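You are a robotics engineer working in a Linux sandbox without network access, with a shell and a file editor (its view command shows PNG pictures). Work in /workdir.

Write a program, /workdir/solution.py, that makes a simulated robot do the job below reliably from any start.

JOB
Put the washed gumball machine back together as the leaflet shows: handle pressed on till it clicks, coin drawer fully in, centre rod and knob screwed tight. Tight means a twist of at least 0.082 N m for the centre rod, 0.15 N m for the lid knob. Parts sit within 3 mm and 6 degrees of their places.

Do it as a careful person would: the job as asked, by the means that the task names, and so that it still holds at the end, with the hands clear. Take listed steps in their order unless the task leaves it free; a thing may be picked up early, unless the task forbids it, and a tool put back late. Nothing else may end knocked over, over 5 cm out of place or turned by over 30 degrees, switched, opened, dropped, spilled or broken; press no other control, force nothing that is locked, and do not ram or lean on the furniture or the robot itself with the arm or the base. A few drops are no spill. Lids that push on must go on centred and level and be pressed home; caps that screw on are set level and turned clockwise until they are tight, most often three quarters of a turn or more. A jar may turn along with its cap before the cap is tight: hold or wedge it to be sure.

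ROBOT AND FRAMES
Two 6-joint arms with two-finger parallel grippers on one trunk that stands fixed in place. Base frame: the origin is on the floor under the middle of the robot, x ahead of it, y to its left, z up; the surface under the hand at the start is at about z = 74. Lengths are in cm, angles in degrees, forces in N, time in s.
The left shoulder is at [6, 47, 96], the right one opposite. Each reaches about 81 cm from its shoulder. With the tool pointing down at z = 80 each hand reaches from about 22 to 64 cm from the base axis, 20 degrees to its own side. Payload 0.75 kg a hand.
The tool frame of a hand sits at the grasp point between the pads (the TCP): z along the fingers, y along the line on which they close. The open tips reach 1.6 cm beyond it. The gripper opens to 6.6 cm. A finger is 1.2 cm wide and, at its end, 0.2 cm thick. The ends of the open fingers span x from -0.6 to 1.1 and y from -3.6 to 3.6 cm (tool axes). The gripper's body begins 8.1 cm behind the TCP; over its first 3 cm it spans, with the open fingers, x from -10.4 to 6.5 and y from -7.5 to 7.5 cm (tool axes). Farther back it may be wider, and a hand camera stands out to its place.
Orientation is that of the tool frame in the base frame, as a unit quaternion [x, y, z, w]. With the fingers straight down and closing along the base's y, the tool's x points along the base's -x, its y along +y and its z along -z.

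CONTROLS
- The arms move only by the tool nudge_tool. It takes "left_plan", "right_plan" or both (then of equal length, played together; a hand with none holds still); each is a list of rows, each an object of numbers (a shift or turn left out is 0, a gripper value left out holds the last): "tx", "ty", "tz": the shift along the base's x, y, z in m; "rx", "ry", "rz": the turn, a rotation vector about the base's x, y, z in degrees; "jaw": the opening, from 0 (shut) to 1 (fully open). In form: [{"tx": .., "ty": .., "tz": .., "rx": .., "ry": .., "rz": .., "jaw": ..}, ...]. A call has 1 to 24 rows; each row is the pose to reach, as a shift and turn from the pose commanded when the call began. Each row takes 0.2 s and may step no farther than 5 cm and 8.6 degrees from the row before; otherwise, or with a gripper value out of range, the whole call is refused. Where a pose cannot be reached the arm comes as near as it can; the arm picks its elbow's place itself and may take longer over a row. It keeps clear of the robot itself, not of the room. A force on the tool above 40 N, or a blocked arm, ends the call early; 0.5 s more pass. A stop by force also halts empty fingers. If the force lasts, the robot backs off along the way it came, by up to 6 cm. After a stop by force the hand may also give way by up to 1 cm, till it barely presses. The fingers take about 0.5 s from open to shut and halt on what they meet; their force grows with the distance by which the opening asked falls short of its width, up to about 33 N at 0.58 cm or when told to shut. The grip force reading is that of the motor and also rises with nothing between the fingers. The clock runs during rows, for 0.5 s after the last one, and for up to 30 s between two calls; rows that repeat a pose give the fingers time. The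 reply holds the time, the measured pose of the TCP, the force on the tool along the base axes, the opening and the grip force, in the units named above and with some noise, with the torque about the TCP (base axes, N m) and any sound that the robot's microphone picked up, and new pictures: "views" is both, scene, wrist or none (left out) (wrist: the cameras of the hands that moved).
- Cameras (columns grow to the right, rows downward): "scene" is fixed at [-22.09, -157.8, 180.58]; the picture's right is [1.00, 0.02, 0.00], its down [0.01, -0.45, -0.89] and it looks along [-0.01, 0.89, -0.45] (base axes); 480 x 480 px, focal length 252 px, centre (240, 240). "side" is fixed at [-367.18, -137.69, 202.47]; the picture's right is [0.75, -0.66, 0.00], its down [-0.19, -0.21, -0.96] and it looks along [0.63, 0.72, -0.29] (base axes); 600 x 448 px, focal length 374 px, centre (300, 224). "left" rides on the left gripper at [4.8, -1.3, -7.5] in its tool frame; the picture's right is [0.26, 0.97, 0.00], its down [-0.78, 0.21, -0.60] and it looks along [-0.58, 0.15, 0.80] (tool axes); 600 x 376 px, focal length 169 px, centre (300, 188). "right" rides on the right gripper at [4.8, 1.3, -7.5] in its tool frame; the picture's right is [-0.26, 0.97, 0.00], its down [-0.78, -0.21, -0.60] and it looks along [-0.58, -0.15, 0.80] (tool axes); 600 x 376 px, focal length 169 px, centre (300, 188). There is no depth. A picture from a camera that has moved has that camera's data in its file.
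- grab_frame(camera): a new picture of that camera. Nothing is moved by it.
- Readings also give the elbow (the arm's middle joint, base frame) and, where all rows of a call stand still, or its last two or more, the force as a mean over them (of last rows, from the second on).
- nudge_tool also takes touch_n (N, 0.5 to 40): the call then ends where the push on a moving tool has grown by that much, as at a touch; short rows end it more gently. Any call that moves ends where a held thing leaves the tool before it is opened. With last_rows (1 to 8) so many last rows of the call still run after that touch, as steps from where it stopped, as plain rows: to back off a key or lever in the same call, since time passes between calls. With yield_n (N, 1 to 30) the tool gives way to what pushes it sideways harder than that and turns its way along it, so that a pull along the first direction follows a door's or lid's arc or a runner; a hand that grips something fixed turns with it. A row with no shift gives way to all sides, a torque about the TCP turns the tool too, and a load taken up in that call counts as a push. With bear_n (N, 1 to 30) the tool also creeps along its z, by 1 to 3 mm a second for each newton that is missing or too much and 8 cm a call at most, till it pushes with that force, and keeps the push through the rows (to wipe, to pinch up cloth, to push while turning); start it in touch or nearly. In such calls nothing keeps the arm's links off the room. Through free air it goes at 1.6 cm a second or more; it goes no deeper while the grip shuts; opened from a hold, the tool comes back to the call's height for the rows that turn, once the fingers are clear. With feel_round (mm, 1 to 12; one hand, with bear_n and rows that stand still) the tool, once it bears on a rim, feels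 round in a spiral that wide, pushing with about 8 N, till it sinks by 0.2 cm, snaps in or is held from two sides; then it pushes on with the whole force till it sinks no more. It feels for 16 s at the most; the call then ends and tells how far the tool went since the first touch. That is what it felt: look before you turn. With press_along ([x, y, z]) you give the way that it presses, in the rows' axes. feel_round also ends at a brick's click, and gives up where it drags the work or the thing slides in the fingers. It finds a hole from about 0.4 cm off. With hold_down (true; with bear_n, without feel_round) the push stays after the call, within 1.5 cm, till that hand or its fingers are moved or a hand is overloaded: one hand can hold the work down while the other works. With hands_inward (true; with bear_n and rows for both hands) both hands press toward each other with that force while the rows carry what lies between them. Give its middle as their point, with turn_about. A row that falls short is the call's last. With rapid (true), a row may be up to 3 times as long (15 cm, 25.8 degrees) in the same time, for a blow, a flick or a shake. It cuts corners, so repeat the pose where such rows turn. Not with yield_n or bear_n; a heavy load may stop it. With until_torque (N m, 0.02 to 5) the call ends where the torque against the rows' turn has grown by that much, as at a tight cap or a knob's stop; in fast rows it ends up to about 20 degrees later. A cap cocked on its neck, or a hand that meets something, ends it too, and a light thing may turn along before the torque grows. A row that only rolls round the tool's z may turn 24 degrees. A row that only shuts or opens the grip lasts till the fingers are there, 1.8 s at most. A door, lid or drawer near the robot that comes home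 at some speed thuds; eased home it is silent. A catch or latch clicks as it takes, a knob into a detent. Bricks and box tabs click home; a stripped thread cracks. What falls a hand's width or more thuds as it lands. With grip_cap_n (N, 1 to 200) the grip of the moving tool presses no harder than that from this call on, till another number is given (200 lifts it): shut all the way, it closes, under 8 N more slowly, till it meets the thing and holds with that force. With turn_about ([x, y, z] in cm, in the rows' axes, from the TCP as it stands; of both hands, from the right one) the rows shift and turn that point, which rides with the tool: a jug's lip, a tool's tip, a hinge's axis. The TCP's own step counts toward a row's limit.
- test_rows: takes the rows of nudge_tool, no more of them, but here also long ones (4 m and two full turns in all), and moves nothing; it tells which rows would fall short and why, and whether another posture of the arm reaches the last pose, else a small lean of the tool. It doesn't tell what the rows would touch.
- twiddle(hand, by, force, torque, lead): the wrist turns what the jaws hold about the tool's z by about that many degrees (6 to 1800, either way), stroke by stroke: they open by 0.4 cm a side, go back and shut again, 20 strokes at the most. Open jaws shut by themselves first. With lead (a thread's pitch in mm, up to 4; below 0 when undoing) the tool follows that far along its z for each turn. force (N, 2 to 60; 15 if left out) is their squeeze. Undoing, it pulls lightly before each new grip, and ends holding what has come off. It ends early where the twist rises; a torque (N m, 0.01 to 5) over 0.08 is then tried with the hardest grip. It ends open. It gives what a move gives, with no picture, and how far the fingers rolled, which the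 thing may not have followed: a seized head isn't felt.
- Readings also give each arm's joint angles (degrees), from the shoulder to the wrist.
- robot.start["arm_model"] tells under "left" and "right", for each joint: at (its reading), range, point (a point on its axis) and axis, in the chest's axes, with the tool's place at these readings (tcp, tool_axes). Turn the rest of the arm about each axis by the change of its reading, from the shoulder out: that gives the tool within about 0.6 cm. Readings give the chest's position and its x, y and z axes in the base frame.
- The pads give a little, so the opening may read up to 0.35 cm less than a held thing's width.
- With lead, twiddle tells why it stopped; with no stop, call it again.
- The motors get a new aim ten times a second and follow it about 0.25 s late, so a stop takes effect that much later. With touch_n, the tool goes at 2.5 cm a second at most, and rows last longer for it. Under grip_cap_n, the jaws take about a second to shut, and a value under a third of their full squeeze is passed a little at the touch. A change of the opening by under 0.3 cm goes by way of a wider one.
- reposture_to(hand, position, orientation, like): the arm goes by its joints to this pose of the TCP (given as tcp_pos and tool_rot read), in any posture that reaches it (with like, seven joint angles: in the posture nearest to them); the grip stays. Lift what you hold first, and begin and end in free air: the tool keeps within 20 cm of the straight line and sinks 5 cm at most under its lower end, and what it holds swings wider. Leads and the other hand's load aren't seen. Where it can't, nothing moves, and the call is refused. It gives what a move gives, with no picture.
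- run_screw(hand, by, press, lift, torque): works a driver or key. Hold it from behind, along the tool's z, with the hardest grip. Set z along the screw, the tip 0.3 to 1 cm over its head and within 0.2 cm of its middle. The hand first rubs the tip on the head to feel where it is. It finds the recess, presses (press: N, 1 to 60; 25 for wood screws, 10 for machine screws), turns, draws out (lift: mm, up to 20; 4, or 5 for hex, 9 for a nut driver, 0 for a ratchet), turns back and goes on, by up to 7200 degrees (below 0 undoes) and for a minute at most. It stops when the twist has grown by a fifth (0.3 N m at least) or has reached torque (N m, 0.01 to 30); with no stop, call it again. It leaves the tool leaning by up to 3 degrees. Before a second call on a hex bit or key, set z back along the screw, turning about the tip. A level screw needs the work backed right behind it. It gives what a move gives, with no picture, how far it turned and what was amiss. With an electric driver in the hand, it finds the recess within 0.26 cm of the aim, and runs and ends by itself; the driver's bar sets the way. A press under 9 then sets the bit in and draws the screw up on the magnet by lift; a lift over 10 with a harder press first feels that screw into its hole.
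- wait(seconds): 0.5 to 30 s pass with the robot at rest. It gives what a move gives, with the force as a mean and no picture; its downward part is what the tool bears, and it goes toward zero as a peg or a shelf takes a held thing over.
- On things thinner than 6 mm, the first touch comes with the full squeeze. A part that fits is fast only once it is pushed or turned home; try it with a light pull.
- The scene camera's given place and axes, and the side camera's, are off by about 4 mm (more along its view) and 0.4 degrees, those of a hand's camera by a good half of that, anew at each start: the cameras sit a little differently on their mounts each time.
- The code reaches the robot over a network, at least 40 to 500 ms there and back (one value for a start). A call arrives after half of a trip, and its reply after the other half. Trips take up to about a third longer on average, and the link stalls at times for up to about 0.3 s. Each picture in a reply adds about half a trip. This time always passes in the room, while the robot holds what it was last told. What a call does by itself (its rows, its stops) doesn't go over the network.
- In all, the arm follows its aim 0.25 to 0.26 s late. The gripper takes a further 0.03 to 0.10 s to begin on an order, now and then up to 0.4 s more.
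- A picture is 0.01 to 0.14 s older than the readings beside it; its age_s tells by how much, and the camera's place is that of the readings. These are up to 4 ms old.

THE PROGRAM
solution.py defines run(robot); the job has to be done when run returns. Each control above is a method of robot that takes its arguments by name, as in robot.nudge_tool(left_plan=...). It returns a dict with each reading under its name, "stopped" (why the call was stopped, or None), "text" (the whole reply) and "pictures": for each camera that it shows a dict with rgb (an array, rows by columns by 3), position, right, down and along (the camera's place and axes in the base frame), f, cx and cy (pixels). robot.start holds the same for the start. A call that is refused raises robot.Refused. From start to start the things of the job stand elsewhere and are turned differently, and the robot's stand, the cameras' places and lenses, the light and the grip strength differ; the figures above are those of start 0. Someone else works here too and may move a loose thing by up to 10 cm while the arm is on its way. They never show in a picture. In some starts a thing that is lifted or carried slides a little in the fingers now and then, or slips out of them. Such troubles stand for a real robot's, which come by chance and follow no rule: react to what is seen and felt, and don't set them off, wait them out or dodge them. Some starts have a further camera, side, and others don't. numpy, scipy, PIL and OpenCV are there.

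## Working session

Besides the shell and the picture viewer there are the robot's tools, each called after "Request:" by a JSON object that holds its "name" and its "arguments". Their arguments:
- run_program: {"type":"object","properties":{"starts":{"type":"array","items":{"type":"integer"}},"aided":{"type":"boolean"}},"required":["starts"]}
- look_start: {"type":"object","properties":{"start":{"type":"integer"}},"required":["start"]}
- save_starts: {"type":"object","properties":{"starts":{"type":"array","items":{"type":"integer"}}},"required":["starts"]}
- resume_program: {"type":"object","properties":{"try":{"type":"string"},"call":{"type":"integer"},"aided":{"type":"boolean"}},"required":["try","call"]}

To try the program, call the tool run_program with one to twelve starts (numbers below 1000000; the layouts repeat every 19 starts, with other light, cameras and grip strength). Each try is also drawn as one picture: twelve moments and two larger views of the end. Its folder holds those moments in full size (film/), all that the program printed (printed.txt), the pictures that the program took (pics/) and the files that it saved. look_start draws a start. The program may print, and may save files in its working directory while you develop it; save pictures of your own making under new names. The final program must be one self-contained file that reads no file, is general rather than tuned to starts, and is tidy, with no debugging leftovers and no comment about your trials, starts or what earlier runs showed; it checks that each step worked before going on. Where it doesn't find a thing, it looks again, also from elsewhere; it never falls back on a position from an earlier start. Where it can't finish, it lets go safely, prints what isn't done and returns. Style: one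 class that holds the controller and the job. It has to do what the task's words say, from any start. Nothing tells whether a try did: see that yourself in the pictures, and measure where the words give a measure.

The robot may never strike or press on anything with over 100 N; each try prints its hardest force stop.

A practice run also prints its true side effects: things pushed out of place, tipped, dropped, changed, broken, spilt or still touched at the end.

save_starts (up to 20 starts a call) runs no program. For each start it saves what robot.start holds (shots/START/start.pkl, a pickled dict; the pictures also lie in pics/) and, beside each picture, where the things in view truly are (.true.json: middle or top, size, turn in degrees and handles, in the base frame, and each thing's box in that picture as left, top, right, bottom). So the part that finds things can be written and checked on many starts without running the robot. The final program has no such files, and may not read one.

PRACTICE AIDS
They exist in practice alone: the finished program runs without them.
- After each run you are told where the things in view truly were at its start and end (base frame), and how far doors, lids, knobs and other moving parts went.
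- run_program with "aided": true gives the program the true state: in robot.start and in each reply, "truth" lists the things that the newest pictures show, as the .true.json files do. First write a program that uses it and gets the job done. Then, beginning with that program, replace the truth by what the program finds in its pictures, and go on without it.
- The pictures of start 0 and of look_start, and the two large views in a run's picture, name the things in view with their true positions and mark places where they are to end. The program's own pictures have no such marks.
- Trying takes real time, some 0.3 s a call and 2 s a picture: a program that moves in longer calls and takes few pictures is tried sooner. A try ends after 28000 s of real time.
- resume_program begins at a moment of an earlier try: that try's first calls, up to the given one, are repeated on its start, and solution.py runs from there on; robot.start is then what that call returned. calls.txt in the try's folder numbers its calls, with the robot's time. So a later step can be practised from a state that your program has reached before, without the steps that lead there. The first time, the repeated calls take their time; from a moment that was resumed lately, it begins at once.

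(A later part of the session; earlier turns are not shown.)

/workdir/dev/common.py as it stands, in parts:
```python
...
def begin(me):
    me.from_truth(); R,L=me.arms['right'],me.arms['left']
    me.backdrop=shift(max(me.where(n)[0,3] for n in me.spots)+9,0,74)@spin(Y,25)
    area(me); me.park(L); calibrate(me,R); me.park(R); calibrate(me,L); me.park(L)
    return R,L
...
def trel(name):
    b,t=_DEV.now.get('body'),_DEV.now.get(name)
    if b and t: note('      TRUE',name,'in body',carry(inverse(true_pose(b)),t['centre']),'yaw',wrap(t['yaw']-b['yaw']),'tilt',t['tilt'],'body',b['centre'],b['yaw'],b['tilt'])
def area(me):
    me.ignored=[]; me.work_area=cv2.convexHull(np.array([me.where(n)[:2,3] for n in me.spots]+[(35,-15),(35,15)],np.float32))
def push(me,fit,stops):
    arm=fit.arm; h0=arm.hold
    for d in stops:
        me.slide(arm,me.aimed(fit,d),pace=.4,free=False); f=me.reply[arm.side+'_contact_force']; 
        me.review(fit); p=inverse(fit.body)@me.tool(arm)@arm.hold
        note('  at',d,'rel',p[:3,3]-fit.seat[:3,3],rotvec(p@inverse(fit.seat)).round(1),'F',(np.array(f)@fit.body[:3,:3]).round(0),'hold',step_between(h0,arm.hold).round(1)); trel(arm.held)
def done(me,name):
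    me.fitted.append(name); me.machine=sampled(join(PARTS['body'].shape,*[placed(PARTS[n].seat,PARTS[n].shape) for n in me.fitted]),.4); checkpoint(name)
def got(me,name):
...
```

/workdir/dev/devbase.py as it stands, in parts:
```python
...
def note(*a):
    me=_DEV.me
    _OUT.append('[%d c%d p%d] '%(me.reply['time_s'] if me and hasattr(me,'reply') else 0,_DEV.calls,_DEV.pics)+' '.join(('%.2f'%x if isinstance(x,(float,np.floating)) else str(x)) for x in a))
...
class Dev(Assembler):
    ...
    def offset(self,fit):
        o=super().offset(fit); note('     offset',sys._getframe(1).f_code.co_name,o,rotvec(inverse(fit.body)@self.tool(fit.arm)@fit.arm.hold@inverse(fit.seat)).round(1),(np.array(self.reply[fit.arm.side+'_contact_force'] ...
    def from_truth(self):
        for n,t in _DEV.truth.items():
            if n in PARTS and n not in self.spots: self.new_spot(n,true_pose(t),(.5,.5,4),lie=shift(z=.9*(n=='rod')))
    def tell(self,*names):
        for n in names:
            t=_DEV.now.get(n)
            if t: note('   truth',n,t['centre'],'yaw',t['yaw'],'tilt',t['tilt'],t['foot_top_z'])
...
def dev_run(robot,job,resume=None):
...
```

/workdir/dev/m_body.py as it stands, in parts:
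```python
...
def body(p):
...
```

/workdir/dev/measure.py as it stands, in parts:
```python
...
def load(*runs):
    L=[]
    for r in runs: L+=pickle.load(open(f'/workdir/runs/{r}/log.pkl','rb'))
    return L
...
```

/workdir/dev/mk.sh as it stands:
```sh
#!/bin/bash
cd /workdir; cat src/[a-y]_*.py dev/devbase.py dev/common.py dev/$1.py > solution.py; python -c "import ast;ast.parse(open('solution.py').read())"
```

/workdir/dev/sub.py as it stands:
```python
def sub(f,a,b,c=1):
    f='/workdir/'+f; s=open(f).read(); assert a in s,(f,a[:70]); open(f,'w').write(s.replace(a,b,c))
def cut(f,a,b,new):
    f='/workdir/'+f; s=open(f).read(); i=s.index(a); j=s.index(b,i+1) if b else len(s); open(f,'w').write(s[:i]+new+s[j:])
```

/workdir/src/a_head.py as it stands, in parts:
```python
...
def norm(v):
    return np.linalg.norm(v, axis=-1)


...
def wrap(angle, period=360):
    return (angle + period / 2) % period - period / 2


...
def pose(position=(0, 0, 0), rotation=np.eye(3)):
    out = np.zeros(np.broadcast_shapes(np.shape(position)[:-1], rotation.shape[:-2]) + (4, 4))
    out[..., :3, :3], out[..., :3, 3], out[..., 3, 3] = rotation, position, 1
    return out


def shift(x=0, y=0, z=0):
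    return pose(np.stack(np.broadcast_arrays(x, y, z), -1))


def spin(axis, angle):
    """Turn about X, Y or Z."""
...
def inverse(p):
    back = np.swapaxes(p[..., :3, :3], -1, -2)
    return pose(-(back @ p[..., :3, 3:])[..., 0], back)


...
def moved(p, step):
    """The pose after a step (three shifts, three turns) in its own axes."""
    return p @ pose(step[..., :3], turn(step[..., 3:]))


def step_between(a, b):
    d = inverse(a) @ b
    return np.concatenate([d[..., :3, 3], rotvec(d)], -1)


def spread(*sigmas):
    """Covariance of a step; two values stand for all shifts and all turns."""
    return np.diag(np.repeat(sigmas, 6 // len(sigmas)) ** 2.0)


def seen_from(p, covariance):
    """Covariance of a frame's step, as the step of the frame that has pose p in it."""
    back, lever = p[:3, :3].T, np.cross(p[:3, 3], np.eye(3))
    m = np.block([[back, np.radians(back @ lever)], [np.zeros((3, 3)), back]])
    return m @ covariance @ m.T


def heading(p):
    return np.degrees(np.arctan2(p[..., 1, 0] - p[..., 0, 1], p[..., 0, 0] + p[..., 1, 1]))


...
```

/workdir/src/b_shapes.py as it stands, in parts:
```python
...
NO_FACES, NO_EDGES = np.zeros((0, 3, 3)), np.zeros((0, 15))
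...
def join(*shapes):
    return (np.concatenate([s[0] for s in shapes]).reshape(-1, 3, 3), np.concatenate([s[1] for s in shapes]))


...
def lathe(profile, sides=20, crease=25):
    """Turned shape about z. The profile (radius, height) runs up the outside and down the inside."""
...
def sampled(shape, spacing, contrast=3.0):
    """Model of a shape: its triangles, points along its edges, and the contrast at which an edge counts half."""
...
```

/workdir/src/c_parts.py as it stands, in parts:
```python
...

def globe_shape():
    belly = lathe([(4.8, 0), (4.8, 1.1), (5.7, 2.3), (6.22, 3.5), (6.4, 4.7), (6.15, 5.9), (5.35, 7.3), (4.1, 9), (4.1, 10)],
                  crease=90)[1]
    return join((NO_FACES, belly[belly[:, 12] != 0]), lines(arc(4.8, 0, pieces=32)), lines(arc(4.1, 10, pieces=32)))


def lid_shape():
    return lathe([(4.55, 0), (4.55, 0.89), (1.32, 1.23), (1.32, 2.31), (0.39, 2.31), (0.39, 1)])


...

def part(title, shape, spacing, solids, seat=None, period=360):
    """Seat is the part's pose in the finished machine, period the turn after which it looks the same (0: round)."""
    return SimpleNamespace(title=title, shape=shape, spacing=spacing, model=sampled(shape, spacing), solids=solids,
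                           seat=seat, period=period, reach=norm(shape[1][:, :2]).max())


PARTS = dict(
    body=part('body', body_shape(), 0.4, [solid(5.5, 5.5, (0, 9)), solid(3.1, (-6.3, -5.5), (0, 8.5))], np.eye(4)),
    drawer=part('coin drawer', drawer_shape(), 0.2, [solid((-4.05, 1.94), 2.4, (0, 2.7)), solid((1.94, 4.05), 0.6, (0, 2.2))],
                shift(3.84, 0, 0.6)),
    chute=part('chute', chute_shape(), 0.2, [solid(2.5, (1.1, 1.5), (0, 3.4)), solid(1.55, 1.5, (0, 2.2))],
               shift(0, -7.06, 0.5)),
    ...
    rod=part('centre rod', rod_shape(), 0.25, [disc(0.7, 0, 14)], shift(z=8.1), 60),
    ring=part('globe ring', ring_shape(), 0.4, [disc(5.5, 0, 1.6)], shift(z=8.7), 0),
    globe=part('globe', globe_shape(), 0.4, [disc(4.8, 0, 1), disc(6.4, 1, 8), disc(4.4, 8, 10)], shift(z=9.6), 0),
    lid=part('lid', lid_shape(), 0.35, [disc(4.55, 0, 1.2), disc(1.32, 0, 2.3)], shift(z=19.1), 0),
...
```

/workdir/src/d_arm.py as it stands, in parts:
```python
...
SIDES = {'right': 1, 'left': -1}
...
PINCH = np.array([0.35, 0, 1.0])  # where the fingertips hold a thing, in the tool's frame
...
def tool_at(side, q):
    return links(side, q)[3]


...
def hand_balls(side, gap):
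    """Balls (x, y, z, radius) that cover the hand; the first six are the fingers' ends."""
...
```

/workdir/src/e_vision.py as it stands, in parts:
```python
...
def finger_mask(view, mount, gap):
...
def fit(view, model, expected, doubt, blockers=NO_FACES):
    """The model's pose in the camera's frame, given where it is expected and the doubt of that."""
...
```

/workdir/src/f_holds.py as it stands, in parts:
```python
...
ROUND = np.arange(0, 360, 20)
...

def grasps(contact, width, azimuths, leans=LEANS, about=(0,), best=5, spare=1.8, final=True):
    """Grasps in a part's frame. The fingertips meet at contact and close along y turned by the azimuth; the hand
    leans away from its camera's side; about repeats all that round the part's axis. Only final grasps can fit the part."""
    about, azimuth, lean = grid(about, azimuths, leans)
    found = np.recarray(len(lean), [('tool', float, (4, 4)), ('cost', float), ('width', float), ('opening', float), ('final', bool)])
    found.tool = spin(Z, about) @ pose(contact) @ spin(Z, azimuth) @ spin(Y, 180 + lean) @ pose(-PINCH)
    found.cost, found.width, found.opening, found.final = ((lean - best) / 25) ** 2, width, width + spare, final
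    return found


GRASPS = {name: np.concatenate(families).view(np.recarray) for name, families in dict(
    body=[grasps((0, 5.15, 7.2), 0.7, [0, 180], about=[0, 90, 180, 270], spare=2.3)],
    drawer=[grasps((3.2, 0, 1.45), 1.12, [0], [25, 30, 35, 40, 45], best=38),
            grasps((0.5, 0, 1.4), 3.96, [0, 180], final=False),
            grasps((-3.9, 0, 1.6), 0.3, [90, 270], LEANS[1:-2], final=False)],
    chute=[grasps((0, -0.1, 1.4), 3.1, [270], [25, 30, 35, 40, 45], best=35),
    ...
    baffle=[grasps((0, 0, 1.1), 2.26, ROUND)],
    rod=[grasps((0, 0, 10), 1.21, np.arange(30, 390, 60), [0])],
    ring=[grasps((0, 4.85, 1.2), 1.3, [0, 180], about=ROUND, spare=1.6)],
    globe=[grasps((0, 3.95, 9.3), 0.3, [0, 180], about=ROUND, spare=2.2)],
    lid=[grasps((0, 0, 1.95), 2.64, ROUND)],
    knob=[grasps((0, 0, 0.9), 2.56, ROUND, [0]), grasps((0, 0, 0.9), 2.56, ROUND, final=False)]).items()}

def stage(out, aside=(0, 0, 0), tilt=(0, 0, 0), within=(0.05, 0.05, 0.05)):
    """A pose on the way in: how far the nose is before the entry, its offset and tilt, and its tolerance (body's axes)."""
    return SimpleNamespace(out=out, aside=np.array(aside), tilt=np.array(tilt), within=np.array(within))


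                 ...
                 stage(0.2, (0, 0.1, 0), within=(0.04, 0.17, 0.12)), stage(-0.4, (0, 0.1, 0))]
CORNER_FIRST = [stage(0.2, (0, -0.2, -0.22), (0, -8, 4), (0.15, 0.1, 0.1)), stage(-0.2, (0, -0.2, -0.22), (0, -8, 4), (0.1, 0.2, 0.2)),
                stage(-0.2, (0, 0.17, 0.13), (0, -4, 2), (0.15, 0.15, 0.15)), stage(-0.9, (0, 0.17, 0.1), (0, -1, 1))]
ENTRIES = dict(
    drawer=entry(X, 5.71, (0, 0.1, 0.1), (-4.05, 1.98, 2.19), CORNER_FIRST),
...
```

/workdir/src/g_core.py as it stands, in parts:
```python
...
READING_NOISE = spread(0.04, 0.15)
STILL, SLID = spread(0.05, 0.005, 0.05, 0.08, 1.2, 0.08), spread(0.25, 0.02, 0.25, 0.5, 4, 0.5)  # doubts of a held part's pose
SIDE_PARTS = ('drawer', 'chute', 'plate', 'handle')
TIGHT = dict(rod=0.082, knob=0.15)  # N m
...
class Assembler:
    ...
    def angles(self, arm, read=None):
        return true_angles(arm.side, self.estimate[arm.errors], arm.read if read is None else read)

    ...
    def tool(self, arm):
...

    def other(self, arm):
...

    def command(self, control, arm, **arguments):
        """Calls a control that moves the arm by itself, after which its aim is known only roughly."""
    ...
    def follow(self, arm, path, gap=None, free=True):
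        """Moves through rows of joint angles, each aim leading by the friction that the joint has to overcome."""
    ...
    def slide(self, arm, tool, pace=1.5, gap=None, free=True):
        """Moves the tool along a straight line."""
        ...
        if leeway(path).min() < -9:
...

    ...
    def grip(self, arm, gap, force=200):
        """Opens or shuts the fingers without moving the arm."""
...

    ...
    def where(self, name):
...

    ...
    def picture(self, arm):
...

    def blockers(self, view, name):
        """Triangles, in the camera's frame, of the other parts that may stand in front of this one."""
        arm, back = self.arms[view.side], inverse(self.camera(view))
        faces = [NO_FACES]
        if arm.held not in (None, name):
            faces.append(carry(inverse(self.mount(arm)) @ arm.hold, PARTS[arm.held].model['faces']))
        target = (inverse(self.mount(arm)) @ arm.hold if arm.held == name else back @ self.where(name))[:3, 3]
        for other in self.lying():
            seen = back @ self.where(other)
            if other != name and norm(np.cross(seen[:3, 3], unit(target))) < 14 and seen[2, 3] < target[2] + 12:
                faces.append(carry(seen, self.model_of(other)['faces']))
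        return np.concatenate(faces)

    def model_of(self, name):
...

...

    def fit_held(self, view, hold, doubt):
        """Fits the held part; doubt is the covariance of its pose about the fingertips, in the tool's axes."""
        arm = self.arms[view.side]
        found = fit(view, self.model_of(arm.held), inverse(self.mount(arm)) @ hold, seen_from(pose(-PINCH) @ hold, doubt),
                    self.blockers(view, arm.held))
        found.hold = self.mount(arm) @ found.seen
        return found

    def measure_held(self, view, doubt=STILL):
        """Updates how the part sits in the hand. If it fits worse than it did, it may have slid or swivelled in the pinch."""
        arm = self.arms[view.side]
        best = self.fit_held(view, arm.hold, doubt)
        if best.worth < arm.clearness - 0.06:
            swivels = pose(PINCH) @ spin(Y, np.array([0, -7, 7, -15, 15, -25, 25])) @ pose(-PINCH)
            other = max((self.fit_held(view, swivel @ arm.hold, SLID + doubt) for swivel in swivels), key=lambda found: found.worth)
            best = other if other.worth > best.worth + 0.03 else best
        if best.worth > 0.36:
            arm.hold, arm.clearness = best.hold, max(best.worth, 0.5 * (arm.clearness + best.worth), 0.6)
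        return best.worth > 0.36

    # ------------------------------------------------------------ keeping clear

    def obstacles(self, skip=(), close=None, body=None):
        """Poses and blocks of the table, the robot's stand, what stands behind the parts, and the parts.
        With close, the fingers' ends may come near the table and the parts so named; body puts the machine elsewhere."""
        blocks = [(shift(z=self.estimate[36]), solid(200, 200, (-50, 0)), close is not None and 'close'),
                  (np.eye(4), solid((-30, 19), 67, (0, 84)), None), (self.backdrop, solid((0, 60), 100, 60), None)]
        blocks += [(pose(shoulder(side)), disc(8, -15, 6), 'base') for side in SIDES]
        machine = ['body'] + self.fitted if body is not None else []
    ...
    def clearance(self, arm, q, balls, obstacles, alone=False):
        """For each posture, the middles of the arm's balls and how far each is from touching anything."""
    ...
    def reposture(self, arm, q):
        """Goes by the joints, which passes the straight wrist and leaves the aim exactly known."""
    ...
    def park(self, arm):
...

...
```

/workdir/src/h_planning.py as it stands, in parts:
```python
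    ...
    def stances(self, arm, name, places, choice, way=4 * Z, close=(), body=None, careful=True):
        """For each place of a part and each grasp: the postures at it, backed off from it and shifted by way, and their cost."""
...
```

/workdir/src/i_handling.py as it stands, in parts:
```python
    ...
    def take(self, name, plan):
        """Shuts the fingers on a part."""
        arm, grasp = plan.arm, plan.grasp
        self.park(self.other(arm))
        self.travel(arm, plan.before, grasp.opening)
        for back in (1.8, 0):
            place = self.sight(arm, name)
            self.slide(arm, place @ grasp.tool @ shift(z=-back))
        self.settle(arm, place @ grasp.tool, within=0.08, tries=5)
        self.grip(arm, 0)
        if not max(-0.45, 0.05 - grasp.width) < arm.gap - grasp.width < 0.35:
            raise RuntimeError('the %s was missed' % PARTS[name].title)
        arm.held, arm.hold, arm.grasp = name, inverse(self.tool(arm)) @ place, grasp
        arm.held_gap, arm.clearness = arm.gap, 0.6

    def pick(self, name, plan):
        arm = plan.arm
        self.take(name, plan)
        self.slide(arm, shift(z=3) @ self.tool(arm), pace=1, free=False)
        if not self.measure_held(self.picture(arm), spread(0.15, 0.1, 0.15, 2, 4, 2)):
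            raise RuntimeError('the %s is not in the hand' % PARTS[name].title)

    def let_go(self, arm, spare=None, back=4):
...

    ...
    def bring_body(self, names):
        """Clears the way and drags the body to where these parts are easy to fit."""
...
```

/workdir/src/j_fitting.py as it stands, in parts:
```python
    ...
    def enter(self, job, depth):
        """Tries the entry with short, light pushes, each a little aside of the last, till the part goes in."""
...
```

```bash
cd /workdir && export OMP_NUM_THREADS=1 && cat > /tmp/e.py <<'E'
exec(open('/workdir/dev/sub.py').read())
cut('src/c_parts.py','def globe_shape','def lid_shape','''def globe_shape():
    outer = np.array([(4.8, 0), (4.8, 1.07), (5.56, 2), (6.11, 3.2), (6.34, 4.4), (6.23, 5.6), (5.88, 6.8), (5.02, 7.9),
                      (3.99, 9.25), (3.99, 10)])
    inner = outer - (0.29, 0)
    shell, lining = lathe(np.r_[inner[:1], outer, inner[::-1], outer[:1]], crease=179)[1], lathe(inner)[1]
    return NO_FACES, np.r_[shell[shell[:, 12] != 0], lining[lining[:, 12] < 0]]


''')
sub('src/c_parts.py','seat=None, period=360):','seat=None, period=360, contrast=3.0):')
sub('src/c_parts.py','model=sampled(shape, spacing), solids=solids,\n                           seat=seat,','model=sampled(shape, spacing, contrast),\n                           solids=solids, seat=seat,')
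sub('src/c_parts.py','shift(z=9.6), 0)','shift(z=9.5), 0, 1.3)')
sub('src/c_parts.py','shift(z=8.7), 0)','shift(z=8.6), 0)')
sub('src/f_holds.py',"spare=1.8, final=True):","spare=1.8, final=True, pinch=PINCH):")
sub('src/f_holds.py',"@ pose(-PINCH)","@ pose(-pinch)")
sub('src/f_holds.py',"('opening', float), ('final', bool)])","('opening', float), ('final', bool),\n                                    ('pinch', float, 3)])")
sub('src/f_holds.py',"    return found\n","    found.pinch = pinch\n    return found\n")
sub('src/f_holds.py',"LEANS = ","CENTRED = np.array([0.08, 0, 0.8])  # a pinch on the wrist's axis, for what is screwed\nLEANS = ")
sub('src/f_holds.py',"np.arange(30, 390, 60), [0])]","np.arange(30, 390, 60), [0], pinch=CENTRED)]")
sub('src/f_holds.py',"grasps((0, 3.95, 9.3), 0.3","grasps((0, 3.85, 9.75), 0.3")
sub('src/f_holds.py',"grasps((0, 0, 0.9), 2.56, ROUND, [0]),","grasps((0, 0, 1.0), 2.56, ROUND, [0], pinch=CENTRED),")
cut('src/f_holds.py','CORNER_FIRST =','ENTRIES =','''CORNER_FIRST = [stage(0.2, (0, -0.2, -0.22), (0, -9, 4.5), (0.15, 0.1, 0.1)), stage(-0.2, (0, -0.2, -0.22), (0, -9, 4.5), (0.1, 0.2, 0.2)),
                stage(-0.2, (0, 0.25, 0.3), (0, -9, 4.5), (0.15, 0.25, 0.3)), stage(-0.85, (0, 0.25, 0.3), (0, -7, 3))]
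''')
cut('src/g_core.py','    def fit_held','    # ------------------------------------------------------------ keeping clear','''    def fit_held(self, view, hold, doubt):
        """Fits the held part; doubt is the covariance of its pose about the fingertips, in the tool's axes."""
        arm = self.arms[view.side]
        found = fit(view, self.model_of(arm.held), inverse(self.mount(arm)) @ hold, seen_from(pose(-arm.grasp.pinch) @ hold, doubt),
                    self.blockers(view, arm.held))
        found.hold = self.mount(arm) @ found.seen
        return found

    def measure_held(self, view, doubt=None):
        """Checks how the part sits in the hand. Unless a doubt is given, it counts as moved only on clear evidence."""
        arm = self.arms[view.side]
        best = self.fit_held(view, arm.hold, spread(0, 0) if doubt is None else doubt)
        rivals = [(self.fit_held(view, arm.hold, STILL), 0.08)] if doubt is None else []
        if best.worth < 0.75 * arm.clearness:
            swivels = pose(arm.grasp.pinch) @ spin(Y, np.array([-6, 6, -13, 13, -21, 21, -30, 30])) @ pose(-arm.grasp.pinch)
            rivals += [(self.fit_held(view, arm.hold, SLID), 0.13)] + [(self.fit_held(view, s @ arm.hold, SWUNG), 0.16) for s in swivels]
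        weight = max(best.weight, 5)
        best = max([(best, 0)] + rivals, key=lambda rival: rival[0].evidence - rival[1] * weight)[0]
        if best.worth > 0.3:
            arm.hold, arm.clearness = best.hold, max(best.worth, 0.5 * (arm.clearness + best.worth), 0.55)
        return best.worth > 0.3

''')
cut('src/g_core.py','STILL, SLID =','SIDE_PARTS','''# Doubts of a held part's pose: as just gripped, at rest, after sliding and after swivelling in the pinch.
GRIPPED, STILL = spread(0.08, 0.04, 0.08, 0.8, 1.5, 0.8), spread(0.06, 0.01, 0.06, 0.1, 1.2, 0.1)
SLID, SWUNG = spread(0.3, 0.02, 0.3, 0.4, 2.5, 0.4), spread(0.08, 0.02, 0.08, 0.3, 3.5, 0.3)
''')
sub('src/i_handling.py','''        arm.held, arm.hold, arm.grasp = name, inverse(self.tool(arm)) @ place, grasp
        arm.held_gap, arm.clearness = arm.gap, 0.6
''','''        pinch = pose(grasp.pinch)
        astray = step_between(pinch, inverse(self.tool(arm)) @ place @ grasp.tool @ pinch)
        arm.hold = moved(pinch, astray * (1, 0, 1, 0, 1, 0)) @ inverse(grasp.tool @ pinch)  # the fingers centre and square it
        arm.held, arm.grasp, arm.held_gap, arm.clearness = name, grasp, arm.gap, 0.6
''')
sub('src/i_handling.py','spread(0.15, 0.1, 0.15, 2, 4, 2)','GRIPPED')
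E
python /tmp/e.py && grep -n "ring=" src/f_holds.py && cat > dev/t_hold.py <<'E'
# offline test of the in-hand tracker on logged pictures
import sys,glob,pickle
src=''.join(open(f).read() for f in sorted(glob.glob('/workdir/src/[a-y]_*.py'))); exec(compile(src,'all','exec'))
np.set_printoptions(precision=2,suppress=True,linewidth=200)
def vw(e):
    rgb=cv2.imdecode(e['rgb'],1)
    v=SimpleNamespace(image=cv2.GaussianBlur(rgb.astype('f4'),(0,0),.6),focal=e['f'],centre=e['centre'],mask=np.zeros(rgb.shape[:2],'u1'),side=e['side'],e=e)
    v.mask=finger_mask(v,e['mount'],e['gap']); return v
class T(Assembler):
    def __init__(s): s.arms={k:SimpleNamespace(side=k) for k in SIDES}
    def mount(s,arm): return s.e['mount']
    def blockers(s,v,n):
        f=[f for f in s.e['fits'] if f['name']==n and 'blockers' in f]
        return f[0]['blockers'].astype(float) if f else NO_FACES
rng=np.random.default_rng(0)
for run in sys.argv[1:]:
    L=pickle.load(open(glob.glob('/workdir/runs/'+run+'/log.pkl')[0],'rb'))['log']; me=T(); prev=None; seqs=[]
    for i,e in enumerate(L):
        if e['held'] not in (None,'body'):
            if prev!=e['held']: seqs.append([])
            seqs[-1].append(i)
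        prev=e['held']
    for seq in seqs:
        e=me.e=L[seq[0]]; arm=me.arms[e['side']]; n=arm.held=e['held']; G=GRASPS[n]
        d=step_between(inverse(G.tool),e['hold']); g=arm.grasp=G[(norm(d[:,:3])+.1*norm(d[:,3:])).argmin()]
        pinch=pose(g.pinch); a=step_between(pinch,e['hold']@g.tool@pinch); arm.hold=h0=moved(pinch,a*(1,0,1,0,1,0))@inverse(g.tool@pinch); arm.clearness=.6
        rel=lambda h,b:step_between(pinch,h@inverse(b)@pinch)
        me.measure_held(vw(e),GRIPPED); h1=arm.hold; print(run,n,'first',rel(h1,h0),'%.2f'%arm.clearness,end=' | '); ch=[]; rec=[]
        for i in seq[1:12]:
            me.e=L[i]; v=vw(L[i]); hb,cb=arm.hold,arm.clearness
            s=rng.normal(size=6)*(.25,0,.25,0,5,0); arm.hold=moved(pinch,s)@inverse(pinch)@hb; me.measure_held(v); r=rel(arm.hold,hb); rec.append('%.2f/%.0f'%(norm(r[:3]),abs(r[4])))
            arm.hold,arm.clearness=hb,cb; ok=me.measure_held(v); r=rel(arm.hold,hb)
            ch.append('X' if not ok else '.' if norm(r)<.03 else str(r[[0,2,4]]))
        print(''.join(ch),'| rec',' '.join(rec),flush=True)
E
time python dev/t_hold.py 021_start5 021_start4 021_start2 020_start5
```

```text
37:    ring=[grasps((0, 4.85, 1.2), 1.3, [0, 180], about=ROUND, spare=1.6)],
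65:    ring=entry(Z, 13.4, (0.1, 0.1, 0)), globe=entry(Z, 12.5, (0.1, 0.1, 0)),
021_start5 drawer first [ 0.15 -0.11  0.02  0.84 -0.75 -0.34] 0.63 | .....X | rec 0.01/1 0.01/0 0.13/4 0.31/1 0.29/2 0.02/1
021_start5 chute first [-0.11 -0.01 -0.2   1.11  0.33  0.6 ] 0.81 | . | rec 0.03/0
021_start5 chute first [-0.07 -0.01 -0.14  1.22  0.24  0.14] 0.80 | . | rec 0.13/1
021_start5 chute first [ 0.07 -0.07  0.06 -0.23  0.1  -0.17] 0.86 | ....[0.12 0.07 9.17][-0.08  0.11  2.17][ 0.03 -0.1   6.38]X | rec 0.03/0 0.19/1 0.34/2 0.12/1 0.31/2 0.13/2 0.38/1 0.13/1
021_start5 plate first [ 0.12 -0.11 -0.02  1.1  -0.7  -0.91] 0.67 | [ 0.02 -0.07  1.1 ] | rec 0.10/1
021_start5 plate first [ 0.19 -0.12  0.26  1.22  0.54  0.17] 0.74 | [ 0.13  0.07 -3.32]...... | rec 0.20/2 0.06/1 0.05/0 0.07/1 0.03/0 0.08/0 0.57/2
021_start5 handle first [ 0.02 -0.06  0.    0.46  0.92  0.16] 0.88 | ........ | rec 0.41/7 0.37/6 0.28/5 0.43/1 0.34/6 0.43/11 0.16/2 0.72/7
021_start4 wheel first [ 0.06  0.03 -0.01 -0.15  0.09  0.05] 0.85 | ....[-0.02  0.02 -0.36] | rec 0.04/0 0.01/0 0.01/0 0.02/0 0.03/0
021_start4 baffle first [ 0.17  0.02 -0.01 -0.29  0.15 -0.  ] 0.69 | ..[ 0.02 -0.07 -0.09]. | rec 0.05/0 0.04/0 0.08/0 0.01/0
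021_start4 rod first [ 0.17 -0.01  0.01 -0.02  0.93 -0.06] 0.66 | .......[ 0.04  0.01 -0.87]... | rec 0.13/1 0.12/2 0.18/1 0.16/1 0.18/0 0.32/2 0.42/1 0.25/2 0.03/0 0.08/0 0.05/0
021_start4 ring first [ 0.08  0.01 -0.02 -0.54 -0.72  0.21] 0.62 | ...... | rec 0.03/0 0.02/0 0.03/0 0.03/0 0.03/0 0.03/0
021_start2 drawer first [-0.01 -0.1  -0.09 -1.49 -0.45 -0.03] 0.55 | . | rec 0.09/0
021_start2 drawer first [ 0.11 -0.11  0.09  0.78 -0.41 -0.21] 0.66 | ....[ 0.01 -0.07  2.3 ]..[-0.   -0.03  0.6 ]..[-0.02  0.01  1.39] | rec 0.01/0 0.00/0 0.12/1 0.03/5 0.28/4 0.03/1 0.01/1 0.10/0 0.23/5 0.03/1 0.02/3
020_start5 drawer first [-0.6  -0.03  0.37 -0.12  1.34  0.  ] 0.55 | X | rec 0.46/11
real	1m29.712s
user	1m24.293s
sys	0m4.273s
```

```bash
cd /workdir && export OMP_NUM_THREADS=1 && (python dev/plantest.py 'range(0,10)' > /tmp/p1.txt 2>&1 & python dev/plantest.py 'range(10,19)' > /tmp/p2.txt 2>&1; wait; cat /tmp/p1.txt /tmp/p2.txt | sed 's/drawer/dr/g; s/handle/ha/g; s/baffle/ba/g; s/wheel/wh/g; s/plate/pl/g; s/chute/ch/g; s/globe/gl/g')
```

```text
0 (44,-4,-8) DRAG(r 44,4,-68 c1) mv:dr(r 3) dr:r1.6 !!no move ch mv:pl(r 2) pl:r1.5 mv:ha(r 5) ha:r1.5 DRAG(l 36,-7,-68 c1) wh:l1.4 ba:r0.9 rod:r0.3 ring:l2.7 gl:l2.7 lid:l1.3 13s
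1 (41,5,-139) DRAG(l 44,7,-94 c0) dr:r2.1 DRAG(l 34,-4,26 c1) mv:ch(l 20) mv:ch(l 6) ch:r4.3 pl:r2.4 ha:r2.4 wh:l0.6 ba:r0.4 !!no move rod ring:l2.6 gl:l2.3 lid:l0.7 knob:r0.7 14s
2 (52,-8,176) DRAG(r 46,-10,-109 c0) mv:dr(r 3) dr:r1.7 mv:knob(r 2) DRAG(r 36,-4,161 c0) ch:l2.1 mv:pl(r 17) mv:pl(r 17) mv:pl(r 17) mv:pl(r 17) !!no grasp takes the coin pl into the machine ha:l3.5 wh:l0.8 ba:r1.2 rod:r0.5 ring:l3.0 gl:l2.3 lid:l0.9 knob:r0.7 14s
3 (58,-3,112) mv:ch(l 2) DRAG(r 54,-0,-159 c25) DRAG(l 44,7,-99 c2) mv:dr(r 3) dr:r1.9 ch:l1.3 mv:pl(l 3) pl:l1.4 mv:ha(r 3) ha:l2.7 DRAG(l 34,-4,-99 c0) wh:l0.6 ba:r0.3 rod:r0.4 ring:l2.7 gl:l2.3 lid:l0.6 knob:r0.6 18s
4 (27,0,-161) mv:ha(l 17) DRAG(r 34,0,34 c0) mv:dr(l 16) mv:dr(l 16) mv:dr(l 16) mv:dr(l 16) !!no grasp takes the coin dr into the machine DRAG(r 31,-4,154 c0) ch:l0.9 mv:pl(r 6) pl:l1.5 ha:l2.6 wh:l0.5 ba:r0.4 rod:r0.3 ring:l2.8 gl:l2.1 lid:l0.5 knob:r0.6 18s
5 (46,-15,-55) DRAG(r 44,-10,-85 c0) dr:r1.2 DRAG(r 36,-7,20 c0) mv:ch(l 17) mv:ch(l 17) mv:ch(l 17) mv:ch(l 17) !!no grasp takes the ch into the machine mv:pl(r 2) pl:r1.1 ha:r0.8 wh:l1.5 ba:r1.7 !!no move rod ring:l2.6 gl:l3.0 lid:l1.6 knob:r0.4 16s
6 (47,-11,-65) DRAG(r 44,-7,-80 c0) dr:r3.3 mv:ch(r 3) ch:r1.5 mv:pl(r 8) pl:r2.3 mv:ha(r 2) ha:r1.6 DRAG(r 36,-7,-80 c0) wh:l1.3 ba:r0.2 rod:r0.3 ring:l2.6 gl:l2.9 lid:l1.5 knob:r0.4 11s
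7 (64,-10,76) mv:ch(r 5) mv:pl(r 5) DRAG(r 45,-5,-14 c9) DRAG(r 44,-7,-89 c0) dr:r1.1 ch:r1.2 pl:r1.5 ha:r3.4 DRAG(r 36,-7,-89 c0) wh:l1.3 ba:r1.9 !!no move rod ring:l2.7 gl:l2.7 lid:l1.4 knob:r1.3 16s
8 (53,-11,-97) DRAG(r 48,-14,-97 c0) mv:dr(r 4) dr:r1.3 ch:r2.3 mv:pl(r 2) pl:r1.2 ha:r1.3 DRAG(r 36,-7,-97 c0) wh:l1.5 ba:r0.4 !!no move rod ring:l2.7 gl:l7.1 lid:l1.6 knob:r0.6 13s
9 (52,-14,20) DRAG(r 44,-10,-85 c0) mv:dr(r 4) dr:r2.7 ch:r3.1 pl:r1.2 mv:ha(r 3) ha:r1.7 DRAG(r 34,-4,-85 c0) wh:l0.7 ba:r0.4 rod:r0.3 ring:l2.7 gl:l3.5 lid:l0.7 knob:r0.5 12s
10 (40,-13,-1) DRAG(r 31,-7,59 c0) mv:dr(r 12) dr:l3.2 DRAG(r 31,-7,44 c0) mv:ch(l 4) ch:r2.4 pl:r1.5 mv:ha(r 3) ha:r1.1 wh:l0.8 ba:r0.3 rod:r0.4 ring:l2.8 gl:l2.3 lid:l0.8 13s
11 (44,-11,-146) DRAG(r 44,-7,-86 c0) !!no move dr DRAG(r 36,-7,169 c0) ch:l2.2 mv:pl(r 6) pl:l1.3 mv:ha(l 2) ha:l1.2 wh:l1.4 ba:r0.3 !!no move rod ring:l2.8 gl:l3.2 lid:l1.4 mv:knob(r 5) knob:r0.5 13s
12 (63,-19,71) DRAG(r 48,-11,-78 c10) dr:r2.6 DRAG(r 36,-14,27 c0) ch:r0.8 pl:r4.6 ha:r0.8 wh:r0.9 rod:r0.5 ring:l3.5 gl:r4.2 lid:l3.4 knob:r1.0 17s
13 (47,-11,-42) DRAG(r 44,-7,-87 c0) mv:dr(r 3) dr:r1.1 mv:ch(r 9) ch:r1.5 mv:pl(r 2) pl:r1.1 ha:r1.4 DRAG(r 36,-7,-87 c0) wh:l1.5 ba:r3.3 rod:r0.3 ring:l2.9 gl:l3.9 lid:l1.5 knob:r2.8 13s
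Traceback (most recent call last):
  File "/workdir/dev/plantest.py", line 20, in <module>
    try: me.bring_body(names)
         ~~~~~~~~~~~~~^^^^^^^
  File "all", line 1414, in bring_body
  File "all", line 1300, in plan_station
  File "all", line 1274, in ease_of_fitting
  File "all", line 933, in where
KeyError: 'dr'
```

```bash
cd /workdir && export OMP_NUM_THREADS=1 && cat > /tmp/e.py <<'E'
exec(open('/workdir/dev/sub.py').read())
sub('src/i_handling.py',"        self.park(self.other(arm))\n","        if not self.other(arm).held:\n            self.park(self.other(arm))\n")
sub('src/g_core.py',"if arm.held not in (None, name):","if arm.held not in (None, name):")
E
python /tmp/e.py; cat > dev/x6.py <<'E'
def Mz(me,arm): return np.array(me.reply[arm.side+'_moment'])@me.tool(arm)[:3,2]
def wrist(me,arm,deg,step=20,**kw):
    n=int(abs(deg)/step)+1; z=tool_at(arm.side,arm.aim)[:3,2]; aim=arm.aim.copy(); known=arm.aim_known
    rows=[dict(zip(('rx','ry','rz'),(z*a).tolist())) for a in list(np.linspace(0,deg,n+1)[1:])+[deg]*3]
    r0=arm.read[5]; me.command('nudge_tool',arm,**{arm.side+'_plan':rows},**kw)
    if not me.reply['stopped']: aim[5]+=SIDES[arm.side]*deg; arm.aim,arm.aim_known=aim,known
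    return SIDES[arm.side]*(arm.read[5]-r0)
def say(me,arm,name,*a):
    m=Mz(me,arm); gf=me.reply[arm.side+'_grasp_force']; F=np.array(me.reply[arm.side+'_contact_force']).round(0); me.picture(arm); t=_DEV.now.get(name,{}); b=_DEV.now.get('body',{})
    note(*a,'M',m,'q6',SIDES[arm.side]*arm.read[5],'lag',SIDES[arm.side]*(arm.aim-arm.read)[5],'gap',arm.gap,'gf',gf,'F',F,'yaw',t.get('yaw'),t.get('foot_top_z'),'body',b.get('yaw'),'rod',_DEV.now.get('rod',{}).get('yaw'),'z',me.tool(arm)[2,3])
def screwtest(me,plan,mode):
    arm=plan.arm; name=plan.name; s=SIDES[arm.side]; arm.held=None; total=0; width=arm.gap; cap=10 if name=='rod' else 14
    me.slide(arm,shift(z=-.15)@me.tool(arm),pace=.3,free=False)
    if mode=='twiddle':
        total+=wrist(me,arm,min(120,160-s*arm.read[5])); me.grip(arm,width+1.2); wrist(me,arm,-60*round((s*arm.read[5]+30)/60)); say(me,arm,name,'centred',total)
        for k in range(4):
            me.command('twiddle',arm,hand=arm.side,by=1200,lead=1,force=12,torque=TIGHT[name]*1.6); say(me,arm,name,'twiddle')
            if 'twist' in me.reply['text']: break
        me.reposture(arm,me.angles(arm)); me.grip(arm,width+1.2)
    else:
        me.grip(arm,0,cap)
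        for k in range(12):
            total+=wrist(me,arm,160-s*arm.read[5],15,until_torque=.12); st=me.reply['stopped']; say(me,arm,name,'stroke',total)
            if st: me.reposture(arm,me.angles(arm))
            me.grip(arm,width+1.2); me.slide(arm,shift(z=-.08)@me.tool(arm),free=False); wrist(me,arm,-60*int((s*arm.read[5]+165)/60),23)
            if st: break
            me.grip(arm,0,cap)
    if s*arm.read[5]>0: wrist(me,arm,-180)
    for cap in (8,8,12,12,18,18)+((25,200,200,200) if mode=='over' else ()):
        me.grip(arm,0,cap); wrist(me,arm,12,3); say(me,arm,name,'cap',cap)
    me.follow(arm,me.angles(arm)[None],free=False); arm.held=name
def brace(me,arm):
    o=me.other(arm); body=me.where('body'); G=GRASPS['body']; G=G[G.tool[:,1,3]>-3]
    q,cost=(v[0] for v in me.stances(o,'body',body[None],G,way=Z,close=me.fitted)); cost=cost+G.cost+(np.abs(G.tool[:,0,3])>3)*3
    for k in np.argsort(cost)[:np.isfinite(cost).sum()]:
        if me.clearance(o,q[k],hand_balls(o.side,3),[])[1].min()>2: break
    else: raise RuntimeError('no brace')
    note('brace',cost[k],G.tool[k][:3,3]); me.take('body',SimpleNamespace(arm=o,grasp=G[k],before=q[k,1])); o.held=None; return o
def job(me):
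    R,L=begin(me); me.from_truth(); area(me); key=round(me.where('body')[0,3])
    mode={27:'over',58:'twiddle',40:'own',52:'own'}.get(key) if abs(wrap(heading(me.where('body'))-20))>5 else None
    def put(name,stops,spare=None):
        plan=got(me,name); me.enter(plan,plan.door.depth)
        if name=='wheel': me.enter(plan,2.0)
        push(me,plan,stops); me.let_go(plan.arm,spare); me.picture(plan.arm); trel(name); done(me,name)
    if not mode:
        me.fitted.append('drawer'); me.bring_body(['chute','plate','handle']); me.fitted.pop(); me.tell('body')
        put('chute',[6,3,.5,-.2]); put('plate',[3,1,-.2],.4)
        plan=got(me,'handle'); arm=plan.arm; me.enter(plan,plan.door.depth); push(me,plan,[0,-.5])
        o=brace(me,arm); push(me,plan,[-.3,-1,-1.7,-2.5,-3.3,-4,0]); me.follow(arm,me.angles(arm)[None],free=False); me.let_go(arm,1.2); me.picture(arm); trel('handle'); me.let_go(o); me.picture(arm); trel('handle')
    else:
        me.bring_body(['wheel']); me.tell('body')
        put('wheel',[-.2]); put('baffle',[-.2])
        plan=got(me,'rod'); arm=plan.arm; me.enter(plan,plan.door.depth); push(me,plan,[.1,-.1])
        screwtest(me,plan,mode); me.let_go(arm,back=6); me.picture(arm); trel('rod'); PARTS['rod'].seat[2,3]=_DEV.now['rod']['foot_top_z'][0]-74; done(me,'rod')
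        for name,stops in (('ring',[3,.7,-.3]),('globe',[3,1,0,-.5]),('lid',[2,1.2,.5,0,-.5])):
            plan=got(me,name)
            if name=='lid': me.enter(plan,2.5)
            push(me,plan,stops); me.let_go(plan.arm); me.picture(plan.arm); trel(name)
            t=_DEV.now[name]; PARTS[name].seat[2,3]=t['foot_top_z'][0]-74; me.tell(name); done(me,name)
        PARTS['knob'].seat[2,3]=PARTS['lid'].seat[2,3]+2.3
        plan=got(me,'knob'); arm=plan.arm; push(me,plan,[1,.7,.4,.1,-.2])
        screwtest(me,plan,'over' if mode=='over' else 'own'); me.let_go(arm,back=6); me.picture(arm); me.tell('knob','lid','rod','globe','ring')
def run(robot): dev_run(robot,job)
E
sed -i 's/o=super().offset(fit); note(/o=super().offset(fit); note(/' dev/devbase.py; dev/mk.sh x6
```

```text
(no output)
```

Request:
{"name": "run_program", "arguments": {"starts": [4,3,10,13,6,9], "aided": true}}

```text
start 4: the program ran to its end; ended at 470 s after 244 calls; force stops 0; side effects: gum ring is still touched; picture: runs/022_start4/film.png
truly, at the start (base frame, cm): gumball machine body middle [27.2, 0.5, 78.5], turned -161.0 degrees; coin drawer middle [33.1, 16.5, 75.3], turned 70.0 degrees; gumball chute middle [44.2, 41.3, 75.7], turned 118.0 degrees; coin plate middle [34.4, -26.1, 74.8], turned 55.0 degrees; dispensing wheel middle [38.9, 55.2, 75.0], turned -83.0 degrees; baffle plate middle [52.8, -27.8, 74.7], turned 163.0 degrees; globe ring middle [65.7, 36.8, 74.8], turned -76.0 degrees; gumball globe middle [48.2, 23.5, 79.0], turned 57.0 degrees; globe lid middle [30.5, 38.3, 75.1], turned -163.0 degrees; turning handle middle [42.7, 2.9, 75.2], turned 167.0 degrees; centre rod middle [40.3, -16.9, 81.9], turned -69.0 degrees; lid knob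 middle [47.6, -16.9, 74.9], turned -110.0 degrees; rod rest middle [40.3, -16.9, 75.5], turned -69.0 degrees; leaflet middle [78.4, 6.1, 87.3], turned -86.0 degrees
truly, at the end (base frame, cm): gumball machine body middle [30.0, -4.7, 78.5], turned 137.0 degrees; coin plate middle [34.4, -26.1, 74.8], turned 55.0 degrees; dispensing wheel middle [29.7, -5.0, 81.2], turned 17.0 degrees; baffle plate middle [29.7, -5.0, 82.9], turned 136.0 degrees; globe ring middle [30.0, -2.9, 98.4], turned -57.0 degrees; gumball globe middle [48.2, 23.5, 79.0], turned 57.0 degrees; globe lid middle [30.5, 38.3, 75.1], turned -163.0 degrees; turning handle middle [42.7, 2.9, 75.2], turned 167.0 degrees; centre rod middle [29.7, -5.0, 88.6], turned 103.0 degrees; lid knob middle [47.6, -16.9, 74.9], turned -110.0 degrees; rod rest middle [40.3, -16.9, 75.5], turned -69.0 degrees
EXC RuntimeError('the body is not where it was')

start 3: the program ran to its end; ended at 96 s after 37 calls; force stops 0; side effects: none; picture: runs/022_start3/film.png
truly, at the start (base frame, cm): gumball machine body middle [58.3, -2.9, 78.5], turned 112.0 degrees; coin drawer middle [28.8, -11.1, 75.3], turned -115.0 degrees; gumball chute middle [45.0, 11.5, 75.7], turned -28.0 degrees; coin plate middle [28.5, 6.0, 74.8], turned 90.0 degrees; dispensing wheel middle [33.1, 16.6, 75.0], turned 86.0 degrees; baffle plate middle [49.2, -32.0, 74.7], turned 53.0 degrees; globe ring middle [60.1, 39.3, 74.8], turned 108.0 degrees; gumball globe middle [58.5, 16.1, 79.0], turned 136.0 degrees; globe lid middle [35.2, 34.7, 75.1], turned -46.0 degrees; turning handle middle [37.1, -13.6, 75.2], turned -69.0 degrees; centre rod middle [47.2, -18.8, 81.9], turned -100.0 degrees; lid knob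 middle [34.3, -26.8, 74.9], turned -132.0 degrees; rod rest middle [47.2, -18.8, 75.5], turned -100.0 degrees
truly, at the end (base frame, cm): gumball machine body middle [58.3, -2.9, 78.5], turned 112.0 degrees; coin drawer middle [28.8, -11.1, 75.3], turned -115.0 degrees; gumball chute middle [45.0, 11.5, 75.7], turned -28.0 degrees; coin plate middle [28.5, 6.0, 74.8], turned 90.0 degrees; dispensing wheel middle [33.1, 16.6, 75.0], turned 86.0 degrees; baffle plate middle [49.2, -32.0, 74.7], turned 53.0 degrees; globe ring middle [60.1, 39.3, 74.8], turned 108.0 degrees; gumball globe middle [58.5, 16.1, 79.0], turned 136.0 degrees; globe lid middle [35.2, 34.7, 75.1], turned -46.0 degrees; turning handle middle [37.1, -13.6, 75.2], turned -69.0 degrees; centre rod middle [47.2, -18.8, 81.9], turned -100.0 degrees; lid knob middle [34.3, -26.8, 74.9], turned -132.0 degrees; rod rest middle [47.2, -18.8, 75.5], turned -100.0 degrees
EXC RuntimeError('the coin plate slipped out of the fingers')

start 10: the program ran to its end; ended at 642 s after 319 calls; force stops 0; side effects: gum ring is still touched; picture: runs/022_start10/film.png
truly, at the start (base frame, cm): gumball machine body middle [39.9, -12.9, 78.5], turned -1.0 degrees; coin drawer middle [57.6, -1.3, 75.3], turned 68.0 degrees; gumball chute middle [40.8, 26.2, 75.7], turned 79.0 degrees; coin plate middle [37.2, -30.7, 74.8], turned 47.0 degrees; dispensing wheel middle [30.4, 15.1, 75.0], turned 22.0 degrees; baffle plate middle [52.7, -32.5, 74.7], turned -36.0 degrees; globe ring middle [64.5, 38.9, 74.8], turned 112.0 degrees; gumball globe middle [54.1, 20.5, 79.0], turned -44.0 degrees; globe lid middle [37.2, 40.0, 75.1], turned -18.0 degrees; turning handle middle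 [26.8, 5.2, 75.2], turned -157.0 degrees; centre rod middle [53.1, -20.1, 81.9], turned -81.0 degrees; rod rest middle [53.1, -20.1, 75.5], turned -81.0 degrees
truly, at the end (base frame, cm): gumball machine body middle [33.9, -6.8, 78.5], turned -36.0 degrees; coin drawer middle [57.6, -1.3, 75.3], turned 68.0 degrees; gumball chute middle [40.8, 26.2, 75.7], turned 79.0 degrees; coin plate middle [37.2, -30.7, 74.8], turned 47.0 degrees; dispensing wheel middle [34.2, -6.5, 81.2], turned -155.0 degrees; baffle plate middle [34.1, -6.4, 82.9], turned -35.0 degrees; globe ring middle [34.2, -8.0, 98.6], turned 36.0 degrees; gumball globe middle [54.1, 20.5, 79.0], turned -44.0 degrees; globe lid middle [37.2, 40.0, 75.1], turned -18.0 degrees; centre rod middle [34.1, -6.5, 88.6], turned 60.0 degrees; lid knob middle [48.3, -1.9, 74.9], turned -130.0 degrees; rod rest middle [53.0, -20.0, 75.5], turned -81.0 degrees
EXC RuntimeError('the body is not where it was')

start 13: the program ran to its end; ended at 472 s after 246 calls; force stops 1, the hardest at 40 N; side effects: none; picture: runs/022_start13/film.png
truly, at the start (base frame, cm): gumball machine body middle [46.5, -11.4, 78.5], turned -42.0 degrees; coin drawer middle [62.2, -24.7, 75.3], turned 6.0 degrees; gumball chute middle [66.1, -8.8, 75.7], turned -124.0 degrees; coin plate middle [37.8, -25.4, 74.8], turned 96.0 degrees; dispensing wheel middle [42.1, 6.1, 75.0], turned 112.0 degrees; baffle plate middle [73.5, -50.7, 74.7], turned 134.0 degrees; globe ring middle [63.8, 19.6, 74.8], turned 156.0 degrees; gumball globe middle [63.0, 3.0, 79.0], turned -90.0 degrees; globe lid middle [47.8, 23.6, 75.1], turned 36.0 degrees; turning handle middle [38.9, -46.4, 75.2], turned 29.0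 degrees; centre rod middle [53.7, -40.7, 81.9], turned -88.0 degrees; lid knob middle [63.6, -33.8, 74.9], turned 118.0 degrees; rod rest middle [53.7, -40.7, 75.5], turned -88.0 degrees
truly, at the end (base frame, cm): gumball machine body middle [37.4, -7.9, 78.5], turned 19.0 degrees; gumball chute middle [39.6, -14.1, 76.3], turned 19.0 degrees; coin plate middle [39.4, -13.5, 80.4], turned 19.0 degrees; dispensing wheel middle [42.1, 6.1, 75.0], turned 112.0 degrees; globe ring middle [63.8, 19.6, 74.8], turned 156.0 degrees; gumball globe middle [63.0, 3.0, 79.0], turned -90.0 degrees; globe lid middle [47.8, 23.6, 75.1], turned 36.0 degrees; turning handle middle [39.7, -14.5, 79.5], turned -161.0 degrees

start 6: the program ran to its end; ended at 436 s after 222 calls; force stops 1, the hardest at 40 N; side effects: gum body is still touched; gum handle is still touched; picture: runs/022_start6/film.png
truly, at the start (base frame, cm): gumball machine body middle [47.1, -11.0, 78.5], turned -65.0 degrees; coin drawer middle [69.5, -30.7, 75.3], turned -117.0 degrees; gumball chute middle [34.0, -12.7, 75.7], turned -85.0 degrees; coin plate middle [60.4, -19.3, 74.8], turned -10.0 degrees; dispensing wheel middle [38.8, 7.0, 75.0], turned -7.0 degrees; baffle plate middle [43.2, -42.2, 74.7], turned 164.0 degrees; globe ring middle [55.4, 32.0, 74.8], turned -165.0 degrees; gumball globe middle [61.3, 13.0, 79.0], turned 155.0 degrees; globe lid middle [36.9, 26.1, 75.1], turned -109.0 degrees; turning handle middle [46.7, -28.3, 75.2], turned -150.0 degrees; centre rod middle [55.3, -28.4, 81.9], turned -77.0 degrees; lid knob middle [38.0, -25.4, 74.9], turned 124.0 degrees; rod rest middle [55.3, -28.4, 75.5], turned -77.0 degrees
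truly, at the end (base frame, cm): gumball machine body middle [45.2, -9.1, 78.5], turned 5.0 degrees; coin drawer middle [69.5, -30.7, 75.3], turned -117.0 degrees; gumball chute middle [45.8, -15.8, 76.3], turned 5.0 degrees; coin plate middle [45.7, -15.1, 80.4], turned 5.0 degrees; dispensing wheel middle [38.8, 7.0, 75.0], turned -7.0 degrees; baffle plate middle [43.2, -42.2, 74.7], turned 164.0 degrees; globe ring middle [55.4, 32.0, 74.8], turned -165.0 degrees; gumball globe middle [61.3, 13.0, 79.0], turned 155.0 degrees; globe lid middle [36.9, 26.1, 75.1], turned -109.0 degrees; turning handle middle [45.8, -16.1, 79.5], turned -175.0 degrees; centre rod middle [55.3, -28.4, 81.9], turned -77.0 degrees; rod rest middle [55.3, -28.4, 75.5], turned -77.0 degrees; leaflet middle [86.7, -1.6, 87.3], turned -99.0 degrees
EXC RuntimeError('the body is not where it was')

start 9: the program ran to its end; ended at 537 s after 298 calls; force stops 3, the hardest at 40 N; side effects: gum body is still touched; gum handle is still touched; picture: runs/022_start9/film.png
truly, at the start (base frame, cm): gumball machine body middle [51.8, -14.8, 78.5], turned 20.0 degrees; coin drawer middle [30.9, -14.7, 75.3], turned 174.0 degrees; gumball chute middle [36.0, 2.1, 75.7], turned -116.0 degrees; coin plate middle [39.4, -49.0, 74.8], turned -129.0 degrees; dispensing wheel middle [29.0, 13.2, 75.0], turned -31.0 degrees; baffle plate middle [27.5, -39.3, 74.7], turned 106.0 degrees; globe ring middle [57.0, 18.4, 74.8], turned -18.0 degrees; gumball globe middle [58.8, 0.9, 79.0], turned 92.0 degrees; globe lid middle [36.7, 27.5, 75.1], turned -97.0 degrees; turning handle middle [27.3, -0.1, 75.2], turned 73.0 degrees; centre rod middle [37.9, -22.3, 81.9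], turned -85.0 degrees; lid knob middle [51.4, -34.1, 74.9], turned 64.0 degrees; rod rest middle [37.9, -22.3, 75.5], turned -85.0 degrees
truly, at the end (base frame, cm): gumball machine body middle [42.8, -8.5, 78.5], turned 23.0 degrees; coin drawer middle [30.9, -14.7, 75.3], turned 174.0 degrees; gumball chute middle [45.3, -14.6, 76.3], turned 22.0 degrees; coin plate middle [45.1, -14.0, 80.4], turned 23.0 degrees; dispensing wheel middle [29.0, 13.2, 75.0], turned -31.0 degrees; baffle plate middle [27.5, -39.3, 74.7], turned 106.0 degrees; globe ring middle [57.0, 18.4, 74.8], turned -18.0 degrees; gumball globe middle [58.8, 0.9, 79.0], turned 92.0 degrees; globe lid middle [36.7, 27.5, 75.1], turned -97.0 degrees; turning handle middle [45.8, -15.6, 79.5], turned -158.0 degrees; centre rod middle [37.9, -22.3, 81.9], turned -85.0 degrees; lid knob middle [51.4, -34.1, 74.9], turned 64.0 degrees; rod rest middle [37.9, -22.3, 75.5], turned -85.0 degrees; leaflet middle [80.3, -12.0, 87.3], turned -89.0 degrees
EXC RuntimeError('the body was missed')
```

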